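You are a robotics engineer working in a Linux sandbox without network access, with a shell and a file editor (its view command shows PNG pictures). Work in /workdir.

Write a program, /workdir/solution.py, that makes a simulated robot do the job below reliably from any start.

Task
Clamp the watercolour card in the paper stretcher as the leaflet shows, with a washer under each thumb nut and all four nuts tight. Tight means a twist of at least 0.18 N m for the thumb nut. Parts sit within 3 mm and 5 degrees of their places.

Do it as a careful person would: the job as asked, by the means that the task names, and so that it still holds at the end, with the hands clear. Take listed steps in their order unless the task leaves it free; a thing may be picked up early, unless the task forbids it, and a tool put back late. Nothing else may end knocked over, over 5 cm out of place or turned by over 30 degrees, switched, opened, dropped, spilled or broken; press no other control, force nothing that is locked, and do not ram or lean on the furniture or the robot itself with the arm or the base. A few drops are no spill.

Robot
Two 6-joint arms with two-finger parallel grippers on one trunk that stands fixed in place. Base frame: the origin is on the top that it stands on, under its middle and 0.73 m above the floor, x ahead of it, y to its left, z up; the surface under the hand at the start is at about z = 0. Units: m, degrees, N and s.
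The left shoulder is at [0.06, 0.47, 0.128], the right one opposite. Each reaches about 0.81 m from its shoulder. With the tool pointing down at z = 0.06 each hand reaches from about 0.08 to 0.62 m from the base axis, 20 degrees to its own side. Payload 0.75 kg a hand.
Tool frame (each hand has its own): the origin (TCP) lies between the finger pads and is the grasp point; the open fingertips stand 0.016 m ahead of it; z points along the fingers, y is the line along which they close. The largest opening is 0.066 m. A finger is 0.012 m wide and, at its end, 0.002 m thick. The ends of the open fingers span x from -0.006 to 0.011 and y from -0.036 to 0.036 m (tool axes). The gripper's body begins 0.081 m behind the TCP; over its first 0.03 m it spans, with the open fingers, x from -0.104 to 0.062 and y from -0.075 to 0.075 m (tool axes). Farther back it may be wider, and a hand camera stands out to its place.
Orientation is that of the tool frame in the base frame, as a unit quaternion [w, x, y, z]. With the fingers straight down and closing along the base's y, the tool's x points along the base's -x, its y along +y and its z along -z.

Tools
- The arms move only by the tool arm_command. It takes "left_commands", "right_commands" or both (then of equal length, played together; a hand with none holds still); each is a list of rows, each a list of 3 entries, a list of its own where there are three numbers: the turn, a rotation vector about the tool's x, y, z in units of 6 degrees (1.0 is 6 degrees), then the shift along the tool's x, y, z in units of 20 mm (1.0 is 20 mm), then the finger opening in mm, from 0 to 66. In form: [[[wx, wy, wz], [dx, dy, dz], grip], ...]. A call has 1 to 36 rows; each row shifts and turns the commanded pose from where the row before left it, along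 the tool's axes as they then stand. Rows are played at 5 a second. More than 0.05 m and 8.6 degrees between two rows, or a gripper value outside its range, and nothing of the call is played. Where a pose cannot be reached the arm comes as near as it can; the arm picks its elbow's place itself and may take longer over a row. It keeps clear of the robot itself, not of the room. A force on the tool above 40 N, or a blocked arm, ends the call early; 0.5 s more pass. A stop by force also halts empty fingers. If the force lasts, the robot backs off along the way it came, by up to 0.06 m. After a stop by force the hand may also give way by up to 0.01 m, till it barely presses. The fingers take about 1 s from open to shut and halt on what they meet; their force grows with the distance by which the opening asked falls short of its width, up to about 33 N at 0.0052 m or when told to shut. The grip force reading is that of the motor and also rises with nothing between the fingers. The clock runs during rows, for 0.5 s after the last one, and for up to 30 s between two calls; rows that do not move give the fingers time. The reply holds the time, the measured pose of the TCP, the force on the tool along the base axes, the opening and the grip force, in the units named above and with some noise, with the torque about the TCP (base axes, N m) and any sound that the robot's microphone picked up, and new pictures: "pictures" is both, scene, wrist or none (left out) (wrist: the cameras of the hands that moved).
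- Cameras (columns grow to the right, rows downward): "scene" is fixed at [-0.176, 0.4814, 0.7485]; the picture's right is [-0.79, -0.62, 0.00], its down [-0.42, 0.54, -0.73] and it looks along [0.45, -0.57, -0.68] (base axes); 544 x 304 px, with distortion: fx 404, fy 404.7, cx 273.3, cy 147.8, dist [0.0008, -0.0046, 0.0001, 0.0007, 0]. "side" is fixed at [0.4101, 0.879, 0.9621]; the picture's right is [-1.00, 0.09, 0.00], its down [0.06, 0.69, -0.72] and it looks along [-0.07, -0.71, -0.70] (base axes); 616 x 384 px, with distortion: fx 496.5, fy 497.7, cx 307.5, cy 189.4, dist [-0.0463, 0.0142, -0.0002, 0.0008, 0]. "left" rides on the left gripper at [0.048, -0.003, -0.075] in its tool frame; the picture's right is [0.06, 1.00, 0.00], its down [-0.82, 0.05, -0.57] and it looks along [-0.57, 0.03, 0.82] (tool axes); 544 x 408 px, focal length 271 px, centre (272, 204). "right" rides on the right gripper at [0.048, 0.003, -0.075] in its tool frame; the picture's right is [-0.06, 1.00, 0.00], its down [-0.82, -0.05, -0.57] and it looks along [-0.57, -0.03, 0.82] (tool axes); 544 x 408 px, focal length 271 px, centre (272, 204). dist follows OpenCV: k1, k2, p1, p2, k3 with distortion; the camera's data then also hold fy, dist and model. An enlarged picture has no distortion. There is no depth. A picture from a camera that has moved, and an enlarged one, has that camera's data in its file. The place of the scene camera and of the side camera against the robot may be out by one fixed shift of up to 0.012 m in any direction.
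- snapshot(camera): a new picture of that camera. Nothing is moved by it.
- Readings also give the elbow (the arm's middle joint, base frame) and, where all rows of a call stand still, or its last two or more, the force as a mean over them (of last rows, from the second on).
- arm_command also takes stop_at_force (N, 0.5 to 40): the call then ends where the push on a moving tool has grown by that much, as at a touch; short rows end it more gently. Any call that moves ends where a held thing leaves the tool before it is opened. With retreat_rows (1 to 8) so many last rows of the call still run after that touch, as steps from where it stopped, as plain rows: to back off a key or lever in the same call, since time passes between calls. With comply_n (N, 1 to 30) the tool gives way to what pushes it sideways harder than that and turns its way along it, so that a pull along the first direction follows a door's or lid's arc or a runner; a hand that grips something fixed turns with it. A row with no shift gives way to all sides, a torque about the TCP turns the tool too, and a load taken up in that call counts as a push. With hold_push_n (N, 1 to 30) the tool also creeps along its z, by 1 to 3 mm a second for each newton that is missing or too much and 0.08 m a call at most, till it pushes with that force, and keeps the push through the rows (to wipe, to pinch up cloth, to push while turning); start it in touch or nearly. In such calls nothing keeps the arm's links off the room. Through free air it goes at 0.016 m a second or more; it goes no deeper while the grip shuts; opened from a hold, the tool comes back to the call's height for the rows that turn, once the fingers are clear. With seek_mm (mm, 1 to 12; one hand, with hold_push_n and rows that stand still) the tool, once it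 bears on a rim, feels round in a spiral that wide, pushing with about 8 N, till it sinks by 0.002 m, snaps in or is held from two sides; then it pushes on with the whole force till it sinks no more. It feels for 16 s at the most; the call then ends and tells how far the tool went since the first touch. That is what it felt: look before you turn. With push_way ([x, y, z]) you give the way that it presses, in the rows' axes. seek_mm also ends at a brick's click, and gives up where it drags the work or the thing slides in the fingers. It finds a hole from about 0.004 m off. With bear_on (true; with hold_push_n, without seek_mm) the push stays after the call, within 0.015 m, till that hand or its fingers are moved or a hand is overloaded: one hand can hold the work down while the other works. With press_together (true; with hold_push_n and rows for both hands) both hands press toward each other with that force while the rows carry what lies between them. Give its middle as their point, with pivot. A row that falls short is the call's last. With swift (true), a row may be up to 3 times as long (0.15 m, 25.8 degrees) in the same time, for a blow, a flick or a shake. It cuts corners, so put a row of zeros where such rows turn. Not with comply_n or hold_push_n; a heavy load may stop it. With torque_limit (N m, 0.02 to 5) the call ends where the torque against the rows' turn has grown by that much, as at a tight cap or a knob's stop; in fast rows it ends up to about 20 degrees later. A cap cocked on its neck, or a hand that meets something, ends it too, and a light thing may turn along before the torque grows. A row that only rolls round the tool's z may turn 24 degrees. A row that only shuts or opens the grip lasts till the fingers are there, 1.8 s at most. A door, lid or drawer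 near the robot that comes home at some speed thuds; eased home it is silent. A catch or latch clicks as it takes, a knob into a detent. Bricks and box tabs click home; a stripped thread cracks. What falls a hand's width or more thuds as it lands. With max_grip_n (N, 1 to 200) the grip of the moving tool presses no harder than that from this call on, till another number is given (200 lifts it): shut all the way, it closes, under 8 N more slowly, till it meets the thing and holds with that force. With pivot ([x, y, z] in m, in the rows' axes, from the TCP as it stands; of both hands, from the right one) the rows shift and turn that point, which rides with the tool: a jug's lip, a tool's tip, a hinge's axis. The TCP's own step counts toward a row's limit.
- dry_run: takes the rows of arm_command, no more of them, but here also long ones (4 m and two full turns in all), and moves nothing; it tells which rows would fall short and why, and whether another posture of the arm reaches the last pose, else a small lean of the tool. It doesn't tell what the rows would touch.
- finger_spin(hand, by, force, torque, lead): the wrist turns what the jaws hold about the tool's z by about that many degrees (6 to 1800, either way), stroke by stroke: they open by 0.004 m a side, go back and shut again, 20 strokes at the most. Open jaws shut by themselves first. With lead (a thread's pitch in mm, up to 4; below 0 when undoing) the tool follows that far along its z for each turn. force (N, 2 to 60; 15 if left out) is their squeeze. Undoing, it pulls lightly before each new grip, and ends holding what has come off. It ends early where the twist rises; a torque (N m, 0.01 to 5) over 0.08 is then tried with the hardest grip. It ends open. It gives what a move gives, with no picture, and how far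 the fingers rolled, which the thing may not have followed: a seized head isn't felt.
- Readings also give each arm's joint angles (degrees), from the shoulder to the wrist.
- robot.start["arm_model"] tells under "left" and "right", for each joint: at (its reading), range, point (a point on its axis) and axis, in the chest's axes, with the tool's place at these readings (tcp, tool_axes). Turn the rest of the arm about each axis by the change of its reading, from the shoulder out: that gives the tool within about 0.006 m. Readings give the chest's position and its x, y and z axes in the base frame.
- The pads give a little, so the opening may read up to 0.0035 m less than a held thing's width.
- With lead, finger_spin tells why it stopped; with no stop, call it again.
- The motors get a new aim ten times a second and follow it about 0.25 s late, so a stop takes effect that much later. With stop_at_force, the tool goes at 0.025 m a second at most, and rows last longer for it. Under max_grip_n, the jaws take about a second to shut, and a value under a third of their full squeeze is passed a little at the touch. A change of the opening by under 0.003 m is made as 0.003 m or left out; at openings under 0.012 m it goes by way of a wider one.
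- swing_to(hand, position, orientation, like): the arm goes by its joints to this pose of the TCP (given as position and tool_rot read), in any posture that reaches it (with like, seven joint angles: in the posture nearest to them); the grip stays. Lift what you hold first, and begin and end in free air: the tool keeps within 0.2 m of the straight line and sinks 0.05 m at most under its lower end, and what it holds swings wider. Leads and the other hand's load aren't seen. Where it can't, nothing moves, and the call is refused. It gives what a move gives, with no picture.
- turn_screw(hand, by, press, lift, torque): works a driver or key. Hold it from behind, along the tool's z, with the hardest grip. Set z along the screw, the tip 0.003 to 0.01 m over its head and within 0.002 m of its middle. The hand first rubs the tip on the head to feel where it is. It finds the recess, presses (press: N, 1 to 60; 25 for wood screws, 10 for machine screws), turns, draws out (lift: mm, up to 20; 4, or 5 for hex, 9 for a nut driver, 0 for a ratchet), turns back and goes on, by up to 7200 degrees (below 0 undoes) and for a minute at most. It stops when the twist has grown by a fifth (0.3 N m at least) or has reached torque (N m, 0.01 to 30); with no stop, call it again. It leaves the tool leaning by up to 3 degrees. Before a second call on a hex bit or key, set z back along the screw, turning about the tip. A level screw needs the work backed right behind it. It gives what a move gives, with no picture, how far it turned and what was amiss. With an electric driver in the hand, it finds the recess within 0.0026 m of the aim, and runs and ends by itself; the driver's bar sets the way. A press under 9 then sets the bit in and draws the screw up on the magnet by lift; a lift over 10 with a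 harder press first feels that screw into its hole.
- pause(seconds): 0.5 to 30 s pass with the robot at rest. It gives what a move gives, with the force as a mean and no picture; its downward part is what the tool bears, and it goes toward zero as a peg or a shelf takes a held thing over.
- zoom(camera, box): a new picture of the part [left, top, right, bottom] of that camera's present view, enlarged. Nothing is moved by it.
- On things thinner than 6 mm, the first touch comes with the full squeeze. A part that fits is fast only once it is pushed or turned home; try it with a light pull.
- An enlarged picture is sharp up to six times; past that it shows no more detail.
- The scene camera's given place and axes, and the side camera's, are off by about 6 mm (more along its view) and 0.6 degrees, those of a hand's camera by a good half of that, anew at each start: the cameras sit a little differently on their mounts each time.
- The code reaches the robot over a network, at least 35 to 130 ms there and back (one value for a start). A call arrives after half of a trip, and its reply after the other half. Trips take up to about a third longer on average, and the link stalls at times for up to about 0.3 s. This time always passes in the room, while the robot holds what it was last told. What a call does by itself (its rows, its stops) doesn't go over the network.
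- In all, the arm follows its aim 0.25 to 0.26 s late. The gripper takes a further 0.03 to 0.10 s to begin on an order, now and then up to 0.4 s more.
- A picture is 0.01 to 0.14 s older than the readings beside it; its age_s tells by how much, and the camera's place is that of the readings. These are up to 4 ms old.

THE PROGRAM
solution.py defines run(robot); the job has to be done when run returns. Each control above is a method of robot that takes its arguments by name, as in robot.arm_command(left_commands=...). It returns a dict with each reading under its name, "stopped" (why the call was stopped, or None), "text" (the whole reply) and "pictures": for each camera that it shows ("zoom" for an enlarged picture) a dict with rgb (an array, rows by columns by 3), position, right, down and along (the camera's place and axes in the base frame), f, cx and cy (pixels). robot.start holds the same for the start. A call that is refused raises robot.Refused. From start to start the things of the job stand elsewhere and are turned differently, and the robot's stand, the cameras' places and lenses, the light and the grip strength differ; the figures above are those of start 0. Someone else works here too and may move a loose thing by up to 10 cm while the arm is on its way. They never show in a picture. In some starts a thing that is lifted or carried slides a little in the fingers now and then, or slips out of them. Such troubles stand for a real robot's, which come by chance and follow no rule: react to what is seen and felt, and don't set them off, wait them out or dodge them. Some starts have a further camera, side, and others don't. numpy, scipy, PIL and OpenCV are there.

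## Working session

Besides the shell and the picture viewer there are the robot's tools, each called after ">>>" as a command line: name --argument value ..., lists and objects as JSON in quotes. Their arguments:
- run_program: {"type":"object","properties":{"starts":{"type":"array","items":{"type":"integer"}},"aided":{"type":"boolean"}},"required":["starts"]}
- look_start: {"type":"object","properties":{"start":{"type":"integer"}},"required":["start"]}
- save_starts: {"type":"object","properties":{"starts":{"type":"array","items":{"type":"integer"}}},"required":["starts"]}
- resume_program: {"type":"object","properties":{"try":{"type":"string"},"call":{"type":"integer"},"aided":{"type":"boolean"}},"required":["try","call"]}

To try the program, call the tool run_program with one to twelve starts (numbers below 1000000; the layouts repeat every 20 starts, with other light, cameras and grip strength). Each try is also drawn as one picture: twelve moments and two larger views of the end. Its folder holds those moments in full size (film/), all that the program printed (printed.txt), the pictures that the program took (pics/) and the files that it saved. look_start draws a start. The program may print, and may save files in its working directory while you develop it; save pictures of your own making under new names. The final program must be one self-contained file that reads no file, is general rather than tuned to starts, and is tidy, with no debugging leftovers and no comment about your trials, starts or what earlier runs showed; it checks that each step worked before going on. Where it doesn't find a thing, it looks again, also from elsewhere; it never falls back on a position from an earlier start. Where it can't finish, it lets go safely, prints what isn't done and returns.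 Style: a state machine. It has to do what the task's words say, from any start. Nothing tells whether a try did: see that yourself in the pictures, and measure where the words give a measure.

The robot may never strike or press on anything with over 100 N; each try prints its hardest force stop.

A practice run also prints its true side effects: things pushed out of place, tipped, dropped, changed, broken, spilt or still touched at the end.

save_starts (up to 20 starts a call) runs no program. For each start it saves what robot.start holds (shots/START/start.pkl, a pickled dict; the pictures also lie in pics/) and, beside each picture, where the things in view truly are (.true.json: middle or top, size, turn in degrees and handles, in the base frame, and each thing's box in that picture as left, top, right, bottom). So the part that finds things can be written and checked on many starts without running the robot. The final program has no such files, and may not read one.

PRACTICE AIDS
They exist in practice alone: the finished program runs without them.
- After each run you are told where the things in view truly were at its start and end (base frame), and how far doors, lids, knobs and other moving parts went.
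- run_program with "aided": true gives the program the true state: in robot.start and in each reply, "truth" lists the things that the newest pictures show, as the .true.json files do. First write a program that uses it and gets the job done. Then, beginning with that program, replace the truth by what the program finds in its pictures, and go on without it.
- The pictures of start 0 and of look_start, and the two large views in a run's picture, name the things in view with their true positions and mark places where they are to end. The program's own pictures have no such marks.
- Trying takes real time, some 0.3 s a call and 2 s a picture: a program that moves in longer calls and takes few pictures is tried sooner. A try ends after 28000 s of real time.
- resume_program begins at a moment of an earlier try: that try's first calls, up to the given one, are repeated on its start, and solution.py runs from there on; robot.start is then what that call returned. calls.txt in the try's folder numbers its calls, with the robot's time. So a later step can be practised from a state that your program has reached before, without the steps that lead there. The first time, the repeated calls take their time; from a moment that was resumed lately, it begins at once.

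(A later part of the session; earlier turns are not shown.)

```bash
cd /workdir; cat dev/src/00_head.py dev/src/75_plan.py
```

```text
"""Clamp the watercolour card in the paper stretcher."""

from contextlib import suppress
from functools import lru_cache
from itertools import product

import cv2
import numpy as np
from scipy.spatial.transform import Rotation

# Sizes of the kit (m).
SKIN = 0.0003
BOARD_TOP = 0.012
BOARD_HALF = (0.16, 0.41)
WALL = 0.58
BASE_HALF = (0.100, 0.130)
BASE_TOP = 0.036
BASE_THICK = 0.018
STUD_RADIUS = 0.003
STUD_HEIGHT = 0.033
LONG_SPAN = 0.226
SHORT_SPAN = 0.164
STUDS = np.array([[x * SHORT_SPAN / 2, y * LONG_SPAN / 2, 0.0] for x in (-1, 1) for y in (-1, 1)])
BAR_WIDTH = 0.026
BAR_THICK = 0.016
BAR_HOLE = 0.0035
BEVEL = 0.00012
LAP_PLAY = 0.0005
CARD_HALF = (0.074, 0.105)
CARD_THICK = 0.002
WASHER_RADIUS = 0.010
WASHER_HOLE = 0.0035
WASHER_THICK = 0.004
NUT_RADIUS = 0.01277
NUT_BOSS = 0.0076
NUT_HOLE = 0.0031
NUT_HEIGHT = 0.016
NUT_HEAD = 0.011
THREAD_LENGTH = 0.006
SEATED = 0.003

# Colours of the kit in white light: logarithms of red and of blue over green.
WOOD_TINT = (0.185, -0.285)
BOARD_TINT = (-0.12, 0.06)
WASHER_TINT = (-0.025, 0.05)

# The robot.
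GAMMA = 1.35
WAIST_INWARD = 75.5
WAIST_OUTWARD = 60.0
WIDE_OPEN = 0.066
FULL_SQUEEZE = 200
TIP = 0.016
TIP_SEEN = 0.0172
TIP_WIDTH = 0.010
TIP_MIDDLE = 0.003
FINGER_ROOM = 0.012
ELBOW_ROOM = 0.095
TOUCH = 16
HOVER = 0.03
LENS = (0.048, 0.0, -0.075)
HAND_BOXES = (((0.002, 0, -0.002), (0.017, 0.035, 0.018)), ((0, 0, -0.05), (0.033, 0.06, 0.03)),
              ((-0.02, 0, -0.135), (0.088, 0.08, 0.06)))


# ---------------------------------------------------------------- choosing arms and grips

def way_out(tool):
    """The steepest way up that runs along the pads; straight back if they lie nearly level, or high in the air."""
    roll, height = tool[..., 2:3, 1], tool[..., 2:3, 3]
    upward = (UP - roll * tool[..., :3, 1]) / np.sqrt(1.0001 - roll ** 2)
    return np.where((np.abs(roll) < 0.65) & (height < 0.14), upward, -tool[..., :3, 2])


def tidied(kind, place):
    """A measured pose without the slight lean that is only noise; round parts get a level y axis."""
    axis = place[:3, 2] * (np.sign(place[2, 2]) if kind is WASHER else 1)
    level = 7 if kind.radius else 2.5
    for upright in (UP, -UP):
        axis = upright if angle_between(axis, upright) < level else axis
    if not kind.radius:
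        return pose(place[:3, 3], swing(place[:3, 2], axis) @ place[:3, :3])
    return pose(place[:3, 3], about(UP, heading(axis)) @ about(LEFT, angle_between(axis, UP)))


def cheapest(options, default=None):
    return min(options, key=lambda option: option[0], default=default)


class Move:
    """One arm takes a part in one grip and brings it to a goal: a seat, a place to rest, or the other hand."""

    def __init__(self, cost, arm, grip, twin, goal, seat=None, aloft=False):
        self.cost, self.arm, self.grip, self.twin = cost, arm, grip, twin
        self.goal, self.seat, self.aloft = goal, seat, aloft


class Planner:
    """Finds the least awkward way to get a part to a free seat, or to a place on the way there."""

    RELAY = 20

    def __init__(self, cell):
        self.cell = cell

    def hold(self, arm, kind, place, grip, solids, limit=np.inf, rise=HOVER, lowest=-0.6):
        """The cost and the twin of the best pose in which an arm has a part at a place; inf if none beats the limit."""
        tools = place @ kind.twins @ inverse(grip.place)
        best = (np.inf, None)
        if tools[:, 2, 2].min() > lowest:
            return best
        above = tools.copy()
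        above[:, :3, 3] += rise * way_out(tools)
        costs = np.array([1, 0.5]) @ arm.strain(np.r_[tools, above]).reshape(2, -1)
        costs += np.where(tools[:, 2, 2] > lowest, np.inf, 6 * np.arccos(-0.9999 * tools[:, 2, 2]) + 20 * abs(tools[:, 2, 1]))
        points, pads = hand_cloud(round(grip.width + FINGER_ROOM, 3))
        for index in np.argsort(costs):
            if costs[index] >= min(limit, best[0] - 2):
                break
            hand, way = apply(tools[index], points), way_out(tools[index])
            if clearance(solids, hand + 0.002 * (kind is WASHER) * way, pads) > 0.0002:
                tight = ramp(clearance(solids, hand + 0.007 * way, pads), 0.005, 0)
                best = cheapest([best, (costs[index] + 12 * tight, kind.twins[index])])
        return best

    def seat_goals(self, kind):
        """Where a part is let go at each free seat."""
        return [(0, shifted(self.cell.base @ kind.seats[seat], kind.drop * UP), seat) for seat in self.cell.free_seats(kind)]

    def carry(self, part, goals, grips, limit=np.inf):
        """The best move to one of the goals, which are given as (cost, place, seat); or None."""
        kind, solids, best = part.kind, self.cell.solids(part), None
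        giver = self.cell.holder(part)
        around = {"solids": solids + giver.solids(), "lowest": 0.5} if giver else {"solids": solids}
        for grip, arm in product(grips, self.cell.arms):
            if arm is not giver and goals and grip.cost + goals[0][0] < limit:
                taking, twin = self.hold(arm, kind, part.place, grip, limit=limit - grip.cost - goals[0][0], **around)
                for cost, goal, seat in goals:
                    cost += grip.cost + taking + self.cell.whim()
                    if cost < limit:
                        cost += self.hold(arm, kind, goal, grip, solids, limit - cost)[0]
                    if cost < limit:
                        best, limit = Move(cost, arm, grip, twin, goal, seat), cost
        return best

    def seating_grips(self, part, arm, grips):
        """Those of the grips in which an arm can seat a part, as (cost, arm, grip), the best first."""
        solids, goals = self.cell.solids(part), self.seat_goals(part.kind)
        options = [(grip.cost + min(self.hold(arm, part.kind, goal, grip, solids)[0] for _, goal, _ in goals), arm, grip)
                   for grip in grips]
        return sorted((option for option in options if option[0] < np.inf), key=lambda option: option[0])

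    def rests(self, part, stances, onward, count=24):
        """The best free and flat places to lay a part in some stance, for one of (cost, arm, grip) to follow."""
        cell, kind, solids, spots, goals = self.cell, part.kind, self.cell.solids(part), [], []
        for x, y, (level, cost) in product(np.arange(-0.225, 0.12, 0.03), np.arange(-0.3, 0.36, 0.02),
                                           ((BOARD_TOP, 0), (0, 3))):
            spot = apply(cell.base, (x, y, level - BASE_TOP))
            if clearance(solids, spot[None] + 0.03 * UP) > 0.024 and clearance(cell.fixed, spot[None] - 0.002 * UP) < 0:
                spots.append((cost + 20 * np.linalg.norm(spot - part.place[:3, 3]), spot))
        for (cost, spot), stance in product(sorted(spots, key=lambda option: option[0]), stances):
            axes, cost = cell.base[:3, :3] @ stance, cost + self.RELAY
            place = pose(spot - (kind.cloud @ axes.T)[:, 2].min() * UP, axes)
            worst = further = goals[count - 1][0] - cost if len(goals) >= count else np.inf
            for extra, arm, grip in onward:
                if extra < further:
                    further = min(further, extra + self.hold(arm, kind, place, grip, solids, further - extra)[0])
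            outline = (kind.cloud * (1 + 0.005 / kind.size)) @ axes.T * (1, 1, 0) + spot
            if (further < worst and clearance(solids, outline + 0.013 * UP) > 0.012
                    and all(clearance(cell.fixed, point[None]) < 0 for point in outline[::6] - 0.002 * UP)):
                goals.append((cost + further, shifted(place, 0.0015 * UP), None))
                goals.sort(key=lambda goal: goal[0])
        return goals[:count]

    def meeting(self, part):
        """A move that holds a bar out in the air, so that the other hand can take it by another face."""
        cell, kind, pairs = self.cell, part.kind, []
        points, pads = hand_cloud(round(BAR_WIDTH + FINGER_ROOM, 3))
        for giver in cell.arms:
            takes = [(grip.cost, grip, *self.hold(giver, kind, part.place, grip, cell.solids(part))) for grip in kind.grips]
            takes = sorted((take for take in takes if take[2] < np.inf), key=lambda take: take[0] + take[2])
            puts = self.seating_grips(part, cell.other(giver), kind.grips)
            for (own, first, taking, twin), (putting, _, second), other in product(takes[:40], puts[:40], kind.twins):
                tools = inverse(first.place), other @ inverse(second.place)
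                if clearance(hand_solids(tools[0]), apply(tools[1], points), pads) > 0.012:
                    pairs.append((own + taking + putting, giver, first, twin, tools))
        best = None
        for cost, giver, grip, twin, tools in sorted(pairs, key=lambda pair: pair[0])[:20]:
            for y, yaw, roll in product((-0.05, 0, 0.05), range(0, 360, 45), range(0, 360, 45)):
                place = pose((cell.base[0, 3] - 0.03, y, 0.18), about(UP, yaw) @ about(AHEAD, roll))
                hands = [(arm, place @ tool) for arm, tool in zip((giver, cell.other(giver)), tools)]
                if all(tool[2, 2] < 0.1 and tool[1, 2] * arm.chain.side < 0.1 for arm, tool in hands):
                    total = cost + sum(arm.strain(tool) for arm, tool in hands)
                    if total < (best.cost if best else np.inf):
                        best = Move(total, giver, grip, twin, place, aloft=True)
        return best

    def relay(self, part, stances, onward, limit=np.inf):
        """A move to a place of rest, if need be a far one. A nut may be let go a little askew, and then tips into its stance."""
        goals = self.rests(part, stances, onward)
        move = self.carry(part, goals, part.kind.grips, limit)
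        if move or limit < np.inf:
            return move
        move = self.carry(part, self.rests(part, stances, onward, 120), part.kind.grips)
        if move or part.kind is not NUT:
            return move
        askew = [(cost, shifted(place @ pose(axes=axes), 0.002 * UP), None)
                 for cost, place, _ in goals[:8] for axes in tipped([(18, 8)])]
        return self.carry(part, askew, part.kind.grips)

    def clearings(self, part):
        """Places close by, on the same level, where a part would have more room round it."""
        solids, goals = self.cell.solids(part), []
        outline = apply(part.place, part.kind.cloud)
        outline[:, 2] = outline[:, 2].min()
        least = min(0.003, clearance(solids, outline + 0.004 * UP) - 0.0005)
        for distance, yaw in product((0.015, 0.03, 0.045), range(0, 360, 30)):
            shift = distance * about(UP, yaw)[:, 0]
            if (all(clearance(solids, outline + share * shift + 0.004 * UP) > least for share in (0.25, 0.5, 0.75, 1))
                    and clearance(self.cell.fixed, outline.mean(0)[None] + shift - 0.003 * UP) < 0):
                room = clearance(solids, outline + shift + 0.024 * UP)
                goals.append((2000 * (0.024 - room) + 200 * distance, shifted(levelled(part.place), shift), None))
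        return sorted(goals, key=lambda goal: goal[0])

    def dragging(self, part, goals):
        """A move that drags a part to one of the goals; its grip has the open fingertips just above the part."""
        top = (part.kind.cloud @ part.place[:3, :3].T)[:, 2].max() + 0.004
        part.place = levelled(part.place)
        grips = [Grip(pinched(leaning(yaw), top * UP, (TIP_MIDDLE, 0, TIP)), min(part.kind.half[0], 0.038))
                 for yaw in (range(0, 180, 30) if part.kind is CARD else [90])]
        return self.carry(part, goals, grips)

    def plan(self, part):
        """The next move of a bar, washer or nut. A nut can only be seated when held nearly along its axis."""
        kind = part.kind
        seating = [grip for grip in kind.grips if grip.place[2, 2] < (-0.97 if kind is NUT else -0.5)]
        move = self.carry(part, self.seat_goals(kind), seating)
        if self.cell.holder(part) or (move and move.cost < self.RELAY + 20):
            return move
        onward = [option for arm in self.cell.arms for option in self.seating_grips(part, arm, seating[:40])[:3]]
        if part.place[2, 2] > -0.5:
            stances = [np.eye(3)] if kind.radius else [np.eye(3), about(UP, 90)]
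            move = self.relay(part, stances, onward, move.cost - 5 if move else np.inf) or move
        if move or kind is WASHER:
            return move
        if kind is not NUT:
            return self.meeting(part)
        onward = [(0, arm, grip) for arm, grip in product(self.cell.arms, kind.grips)
                  if abs(angle_between(grip.place[:3, 2], -UP) - 45) < 1 and grip.cost < 8]
        stances = [about(UP, yaw) @ about(LEFT, 90) for yaw in range(0, 360, 45)]
        return self.relay(part, [axes for axes in stances if angle_between(axes[:, 2], part.place[:3, 2]) > 30], onward)
```

```bash
cd /workdir; cat dev/src/80_hands.py dev/src/90_job.py
```

```text
# ---------------------------------------------------------------- taking and placing

class StudSearch:
    """A cloud of the ways in which the aim at the studs may be off; each dab that fails thins it out."""

    def __init__(self, mouths):
        self.steps = np.random.default_rng(0).normal(size=(400, 6)) * (0, 0, np.radians(0.3), 0.0009, 0.0009, 0)
        self.steps[0] = 0
        self.spots = (self.steps[:, None, 3:] + np.cross(self.steps[:, None, :3], mouths))[..., :2]
        self.weights = np.ones(len(self.steps))
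        self.tried = False

    def chances(self, offsets):
        return 0.04 + 0.86 * ramp(np.linalg.norm(self.spots - offsets[:, :2], axis=2), 0.0013, 0.0004)

    def learn(self, track, entered):
        """Takes in where the mouths were during a dab, and which of them went on."""
        chances = np.max([self.chances(offsets) for offsets in track], 0)
        self.weights *= np.where(entered, chances, 1 - chances).prod(1)
        self.tried = True

    def aim(self):
        return self.steps[np.argmax([self.weights @ self.chances(spot).prod(1) for spot in self.spots]) * self.tried]


class Handler:
    """The moves of a hand with a bar, a washer or a nut."""

    TIPS = np.array([TIP * UP])
    DABS = 15
    DABS_PER_LOOK = 5

    def __init__(self, cell, lookout, planner):
        self.cell, self.lookout, self.planner = cell, lookout, planner

    def take(self, part, move):
        """Takes a part from where it lies, or from the other hand. The fingertips keep off the card, which they would drag."""
        cell, arm, grip = self.cell, move.arm, move.grip
        giver = cell.holder(part)
        spare = 0.002 * (part.kind is WASHER and cell.on_base(part) and part.place[2, 3] < BASE_TOP + BAR_THICK / 2)

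        def grasp(back=0.0):
            tool = part.place @ move.twin @ inverse(grip.place)
            return shifted(tool, (back + spare) * way_out(tool))

        arm.opening = grip.width + FINGER_ROOM
        cell.travel(arm, arm.reach(grasp(HOVER)), look=True, rest=2)
        self.lookout.confirm(arm, part)
        arm.glide(grasp(0.012), look=True)
        arm.settle(grasp(0.012), self.TIPS, 0.0015, 0.003)
        self.lookout.confirm(arm, part)
        arm.glide(grasp(), free=False, look=True)
        arm.settle(grasp(), self.TIPS, 0.002, 0.0012, tries=4)
        say('   at grasp', mm(difference(arm.tool, grasp())), arm.force)
        self.lookout.confirm(arm, part)
        held = inverse(arm.tool) @ part.place @ move.twin
        arm.set_fingers(0.0)
        say('   shut gap %.1f' % (1000 * arm.gap))
        if not -0.004 < arm.gap - grip.width < 0.003:
            raise Trouble(f"the fingers missed the {part.kind.name}")
        if giver:
            self.release(giver)
        arm.part, arm.grip, arm.width = part, pose(held[:3, 3] * (1, 0, 1), grip.place[:3, :3]), grip.width
        over_base = cell.on_base(part) and not giver
        arm.rise((HOVER + 0.015 * over_base) * way_out(arm.tool), look=True, rest=2)
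        self.lookout.check_grip(arm)
        say(true(arm, 'lifted'))

    def bring(self, arm, goal, rise):
        """Takes the held part to some height over a place. Returns the twin that suits the arm there."""
        kind = arm.part.kind
        for spare, solids in ((0.002, self.cell.solids()), (0.006, self.cell.solids()), (0.006, self.cell.fixed[:1])):
            _, twin = self.planner.hold(arm, kind, shifted(goal, spare * UP), Grip(arm.grip, arm.width), solids, rise=rise - spare)
            if twin is not None:
                self.cell.travel(arm, arm.reach(shifted(goal @ twin, rise * UP) @ inverse(arm.grip)), look=True, rest=2)
                return twin
        raise Trouble(f"the {kind.name} cannot be put there as it is held")

    def lower(self, arm, place, keep=False):
        """Moves the held part to a place. Returns where its mouths are then.

        A washer that lands on a stud tips in the fingers, so it counts as high as its raised edge.
        """
        arm.glide(place @ inverse(arm.grip), stride=0.005, free=False, look=True)
        self.lookout.check_grip(arm, keep)
        say('   lower', mm(difference(arm.part.place, place)), arm.force, true(arm, place=arm.part.place))
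        kind, reached = arm.part.kind, arm.part.place
        return apply(reached, kind.mouths) + (kind is WASHER) * WASHER_RADIUS * np.hypot(*reached[:2, 2]) * UP

    def take_aim(self, arm, spot):
        """Hovers over a spot of the base and looks. Returns where this hand's camera will see the part at that spot."""
        cell, part = self.cell, arm.part
        self.lower(arm, shifted(cell.base @ spot, 0.012 * UP), keep=True)
        if part.kind.radius or not self.lookout.measure(arm):
            self.lookout.track_base([arm.view()], arm)
            return cell.base @ spot
        measured = part.place
        self.lookout.check_grip(arm)
        return moved(cell.base @ spot, difference(part.place, measured) * (0, 0, 1, 1, 1, 0))

    def find_studs(self, arm, spot):
        """Dabs the held part down from the spot where its mouths are level with the studs' tips, till it goes on."""
        kind = arm.part.kind
        search = StudSearch(kind.mouths @ (self.cell.base @ spot)[:3, :3].T)
        for attempt in range(self.DABS):
            if attempt % self.DABS_PER_LOOK == 0:
                goal = self.take_aim(arm, spot)
                search.weights **= 0.5
            aim, tips = moved(goal, search.aim()), apply(goal, kind.mouths)
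            say('   dab', attempt, mm(search.aim()))
            self.lower(arm, shifted(aim, 0.006 * UP), keep=True)
            over = shifted(aim, 0.003 * UP) @ inverse(arm.grip)
            arm.glide(over, stride=0.005, look=True)
            arm.settle(over, apply(arm.grip, kind.mouths), 0.0005, 0.0012)
            say('   over', mm(difference(arm.tool, over)), arm.force)
            track = [apply(arm.tool @ arm.grip, kind.mouths) - tips]
            for depth, least in ((0.0035, 0.001), (0.0065, 0.0035), (0.011, 0.006))[:2 + (kind is WASHER)]:
                track.append(self.lower(arm, shifted(aim, -depth * UP)) - tips)
                if track[-1][:, 2].max() > -least:
                    search.learn(track, track[-1][:, 2] < -least - 0.001)
                    break
            else:
                if kind is not WASHER or self.lookout.sees_stud(arm) or arm.part.setbacks >= 2:
                    return aim
        raise Trouble(f"the {kind.name} does not go onto its stud")

    def thread_on(self, arm, seat):
        """Lowers the held part over its studs, as far as it slides.

        A long bar is drawn outward to make room for the short ones, before it comes down on the card.
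        """
        cell, kind = self.cell, arm.part.kind
        home = kind.seats[seat]
        rise = STUD_HEIGHT - apply(home, kind.mouths)[0, 2]
        twin = self.bring(arm, cell.base @ home, rise + 0.012)
        self.lookout.check_grip(arm)
        goal = shifted(self.find_studs(arm, shifted(home @ twin, rise * UP)), (kind.drop - rise) * UP)
        outward = unit((goal[:3, 3] - cell.base[:3, 3]) * (1, 1, 0))
        with suppress(Trouble):
            if kind is SHORT_BAR:
                self.ease_in(arm, goal, outward)
            elif kind is LONG_BAR:
                for out, height in ((0, 0.008), (0.0025, 0.006), (0.0025, 0.001)):
                    self.lower(arm, shifted(goal, out * outward + height * UP))
            else:
                self.lower(arm, goal)
        if arm.part:
            self.release(arm)

    def ease_in(self, arm, goal, outward):
        """Lowers a short bar past the long bars' steps. Where it catches, it is levelled and leant another way."""
        floor = apply(goal, SHORT_BAR.mouths)[0, 2]
        for along, out in ((0, 0.0015), (0.002, 0.002), (-0.002, 0.002), (0, 0.0035), (0.0035, 0.003), (-0.0035, 0.003)):
            aim = shifted(goal, along * goal[:3, 0] + out * outward)
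            for _ in range(2):
                self.lower(arm, shifted(aim, (BAR_THICK / 2 + 0.003) * UP), keep=True)
            if self.lower(arm, aim)[:, 2].max() < floor + 0.004:
                return

    def drag(self, part, goals):
        """Presses the open fingertips on a part and drags it to one of the goals."""
        move = self.planner.dragging(part, goals)
        if move is None:
            raise Trouble(f"neither hand can get at the {part.kind.name}")
        arm, above = move.arm, part.place @ move.twin @ inverse(move.grip.place)
        arm.opening = move.grip.width + FINGER_ROOM
        tips = np.array([(0, side * arm.opening / 2, TIP) for side in (-1, 1)])
        self.cell.travel(arm, arm.reach(shifted(above, HOVER * UP)))
        arm.glide(above, look=True)
        arm.settle(above, tips, 0.002)
        arm.glide(shifted(above, -0.009 * UP), stride=0.004, free=False, look=True)
        end = moved(arm.tool, np.r_[0, 0, difference(move.goal, part.place)[2:5], -0.004])
        say('   touch', mm(difference(arm.tool, above)), arm.force)
        arm.glide(end, stride=0.003, free=False, look=True)
        arm.settle(end, tips, 0.0008, 0.01, tries=4, push=2 * TOUCH)
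        say('   dragged', mm(difference(arm.tool, end)), arm.force)
        part.place = move.goal
        arm.rise(HOVER * UP, rest=0)

    def put_down(self, arm, goal):
        twin = self.bring(arm, goal, HOVER)
        with suppress(Trouble):
            self.lookout.check_grip(arm)
        if self.cell.room_for(arm, goal @ twin @ inverse(arm.grip)) < -0.003:
            raise Trouble(f"there is no room for the hand as it holds the {arm.part.kind.name}")
        for rise in (0.008, 0.0):
            tool = shifted(goal @ twin, rise * UP) @ inverse(arm.grip)
            arm.glide(tool, free=rise > 0, look=True)
            arm.settle(tool, self.TIPS, 0.003, 0.002, tries=2)
        say(true(arm, 'put down'))
        self.release(arm)

    def lay_aside(self, arm):
        """Lays the held part on a free spot, on the face that is turned away from the hand."""
        if arm.tool[2, 3] < 0.1:
            arm.rise(HOVER * UP, rest=0)
        back = -arm.grip[2, :3]
        face = np.sign(back) * (np.abs(back) == np.abs(back).max())
        stances = [about(UP, yaw) @ swing(face, UP) for yaw in range(0, 360, 90)]
        goals = self.planner.rests(arm.part, stances, [(0, arm, Grip(arm.grip, arm.width))])
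        if not goals:
            raise Trouble(f"there is no room to lay the {arm.part.kind.name} down")
        self.put_down(arm, goals[0][1])

    def let_down(self, arm):
        """Lowers the held part where it is till the hand lags behind, and lets go of it."""
        start = arm.tool
        height = apply(start @ arm.grip, arm.part.kind.cloud)[:, 2].min()
        with suppress(Trouble):
            for depth in np.arange(0.005, height + 0.005, 0.005):
                arm.glide(shifted(start, -depth * UP), free=False)
                if arm.tool[2, 3] > start[2, 3] - depth + 0.007:
                    break
        if arm.part:
            self.release(arm)

    def release(self, arm):
        arm.part.place, arm.part = arm.tool @ arm.grip, None
        arm.relax(rest=0)
        arm.set_fingers(arm.width + FINGER_ROOM)
        arm.rise(HOVER * way_out(arm.tool), rest=0)

    def withdraw(self, arm):
        """Lifts an empty hand out of the things, once its fingers are free of them."""
        if arm.tool[2, 3] < 0.11:
            if arm.opening == 0 and arm.gap > 0.002:
                arm.set_fingers(arm.gap + FINGER_ROOM)
            arm.rise(HOVER * way_out(arm.tool), rest=0)


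# ---------------------------------------------------------------- the job

class Job:
    """The state machine. Each state is a method that returns the next one; trouble leads to recover."""

    STEPS = 400
    SETBACKS = 30
    SETBACKS_PER_PART = 8
    SURVEYS = 6

    def __init__(self, robot):
        self.robot = robot
        self.cell = Cell(robot)
        self.lookout = Lookout(self.cell)
        self.planner = Planner(self.cell)
        self.hands = Handler(self.cell, self.lookout, self.planner)
        self.cards = CardHandler(self.cell, self.lookout)
        self.tightener = Tightener(self.cell, self.lookout)
        self.views, self.calibrated = [], []
        self.part = self.move = self.trouble = self.failed = None
        self.setbacks = self.surveys = 0

    def run(self, state):
        for _ in range(self.STEPS):
            say(enter(self, state))
            try:
                state = state()
            except (Trouble, self.robot.Refused) as trouble:
                say('TROUBLE', trouble)
                self.trouble, self.failed, self.setbacks = trouble, state, self.setbacks + 1
                state = self.recover if self.setbacks < self.SETBACKS else None
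            if state is None:
                break
        self.finish()

    def locate(self):
        """Finds the stretcher's base; after a failure, the hands look from elsewhere as well."""
        cell, pictures = self.cell, self.robot.start["pictures"]
        views = [View(pictures[name], white_gains(pictures[name]["rgb"])) for name in ("scene", "side") if name in pictures]
        for arm in cell.arms:
            if self.setbacks:
                spot = np.r_[cell.chance.uniform((0.25, -0.15), (0.45, 0.1)), 0]
                joints = cell.viewpoint(arm, spot[None], 0.4)
                cell.travel(arm, arm.joints if joints is None else joints, look=True)
            views.append(arm.view())
        base = find_base(views)
        if base is None:
            raise Trouble("the stretcher's base was not found")
        cell.home, cell.room = base, surroundings(base, [arm.chain.shoulder for arm in cell.arms])
        cell.right.chain.wall = base[1, 3] - WALL
        cell.place_base(base)
        return self.calibrate

    def calibrate(self):
        for arm in self.cell.arms:
            if arm not in self.calibrated:
                self.views += [arm.view(shot) for shot in self.cell.calibrate(arm)]
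                say('   calibrated', arm.name, np.array([arm.calibration.miss(s) for s in arm.sightings]))
                self.calibrated.append(arm)
        return self.survey

    def survey(self):
        self.surveys += 1
        self.lookout.survey(self.views)
        self.views = []
        return self.choose

    def choose(self):
        """Picks the next part in the leaflet's order; one that is already on the base comes first."""
        cell = self.cell
        for kind in KINDS:
            if self.lookout.missing(kind):
                self.trouble = f"a {kind.name} was not found"
                return self.survey if self.surveys < self.SURVEYS else None
            waiting = [part for part in cell.parts if part.kind is kind and not part.done]
            if waiting:
                self.part = min(waiting, key=lambda part: (not cell.on_base(part), part.setbacks, abs(part.place[1, 3])))
                cell.restless = 8 * max(0, self.part.setbacks - 1)
                if self.part.setbacks > self.SETBACKS_PER_PART:
                    return None
                return self.inspect if self.part.seat is None else self.verify
        return None

    def nearer_arm(self):
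        return self.cell.left if self.part.place[1, 3] > 0 else self.cell.right

    def inspect(self):
        self.lookout.inspect(self.nearer_arm(), self.part)
        self.part.seat = self.cell.seat_under(self.part)
        return self.plan if self.part.seat is None else self.verify

    def plan(self):
        self.move = (self.cards if self.part.kind is CARD else self.planner).plan(self.part)
        if self.move is None:
            if self.cell.holder(self.part):
                raise Trouble(f"the other hand cannot take the {self.part.kind.name} over")
            return self.shove
        say('   move', self.move.arm.name, 'cost %.0f' % self.move.cost, 'seat', self.move.seat, 'pitch %.0f' % angle_between(self.move.grip.place[:3, 2], -UP), self.move.grip.place[:3, 3] * 1000, self.move.goal[:3, 3] * 1000)
        return self.take

    def shove(self):
        self.part.setbacks += 1
        self.hands.drag(self.part, self.planner.clearings(self.part))
        return self.choose

    def take(self):
        (self.cards if self.part.kind is CARD else self.hands).take(self.part, self.move)
        return self.seat if self.move.seat is not None else self.hold_out if self.move.aloft else self.put_down

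    def hold_out(self):
        arm = self.move.arm
        self.cell.travel(arm, arm.reach(self.move.goal @ inverse(arm.grip)), look=True, rest=2)
        arm.relax(look=True)
        self.lookout.check_grip(arm)
        return self.plan

    def put_down(self):
        self.hands.put_down(self.move.arm, self.move.goal)
        self.part.setbacks += 0.5
        return self.inspect

    def seat(self):
        if self.part.kind is CARD:
            self.cards.lay(self.move)
        else:
            self.hands.thread_on(self.move.arm, self.move.seat)
        self.part.seat = self.move.seat
        return self.verify

    def verify(self):
        """Looks whether the part is home. A nut that is on its thread keeps its seat in any case."""
        part, loose = self.part, self.part.kind is NUT and not self.part.tight
        miss = self.lookout.seat_miss(self.nearer_arm(), part)
        if miss is not None and part.kind is CARD:
            if np.abs(miss[:, :2]).max() > 0.0026 or np.linalg.norm(miss.mean(0)[:2]) > 0.0011 + 0.00015 * part.setbacks:
                return self.nudge
        elif miss is None or miss[:, 2].max() > SEATED + loose * THREAD_LENGTH:
            part.seat, part.tight = part.seat if part.turned else None, False
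            raise Trouble(f"the {part.kind.name} is not " + ("at its place" if miss is None else "all the way down"))
        part.done = not loose
        return self.tighten if loose else self.choose

    def nudge(self):
        self.part.setbacks += 1
        self.hands.drag(self.part, [(0, self.cell.seat_place(self.part, 0), 0)])
        return self.choose

    def tighten(self):
        self.tightener.tighten(self.part)
        return self.verify

    def recover(self):
        """Frees the hands, then goes on from the last sound state."""
        if self.part:
            self.part.setbacks += 1
        for arm in self.cell.arms:
            self.free(arm)
        if len(self.calibrated) == len(self.cell.arms):
            return self.relocate if self.failed in (self.seat, self.verify, self.nudge, self.tighten) else self.choose
        self.cell.restless = 8 * self.setbacks
        return None if self.setbacks > self.SURVEYS else self.calibrate if self.calibrated else self.locate

    def relocate(self):
        self.lookout.refind_base(self.nearer_arm())
        return self.choose

    def free(self, arm):
        """Lays down what a hand still holds, and lifts the hand."""
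        if not arm.anchored:
            arm.anchor()
        if arm.part and arm.gap < arm.width - 0.004:
            arm.lose()
        if not arm.part:
            return self.hands.withdraw(arm)
        try:
            self.cards.lay(self.move, insist=True) if arm.part.kind is CARD else self.hands.lay_aside(arm)
        except Trouble:
            self.hands.let_down(arm) if arm.part else self.hands.withdraw(arm)

    def finish(self):
        """Takes the hands clear, and tells what is left undone."""
        for step, arm in product((self.free, self.cell.park), self.cell.arms):
            with suppress(Trouble, self.robot.Refused):
                step(arm)
        undone = {kind.name: len(kind.seats) - sum(part.done for part in self.cell.parts if part.kind is kind) for kind in KINDS}
        if any(undone.values()):
            print("Not done:", ", ".join(f"{count} x {name}" for name, count in undone.items() if count), f"({self.trouble})")
        else:
            print("The card is clamped, and all four thumb nuts are tight.")


def run(robot):
    job = Job(robot)
    job.run(job.locate)
```

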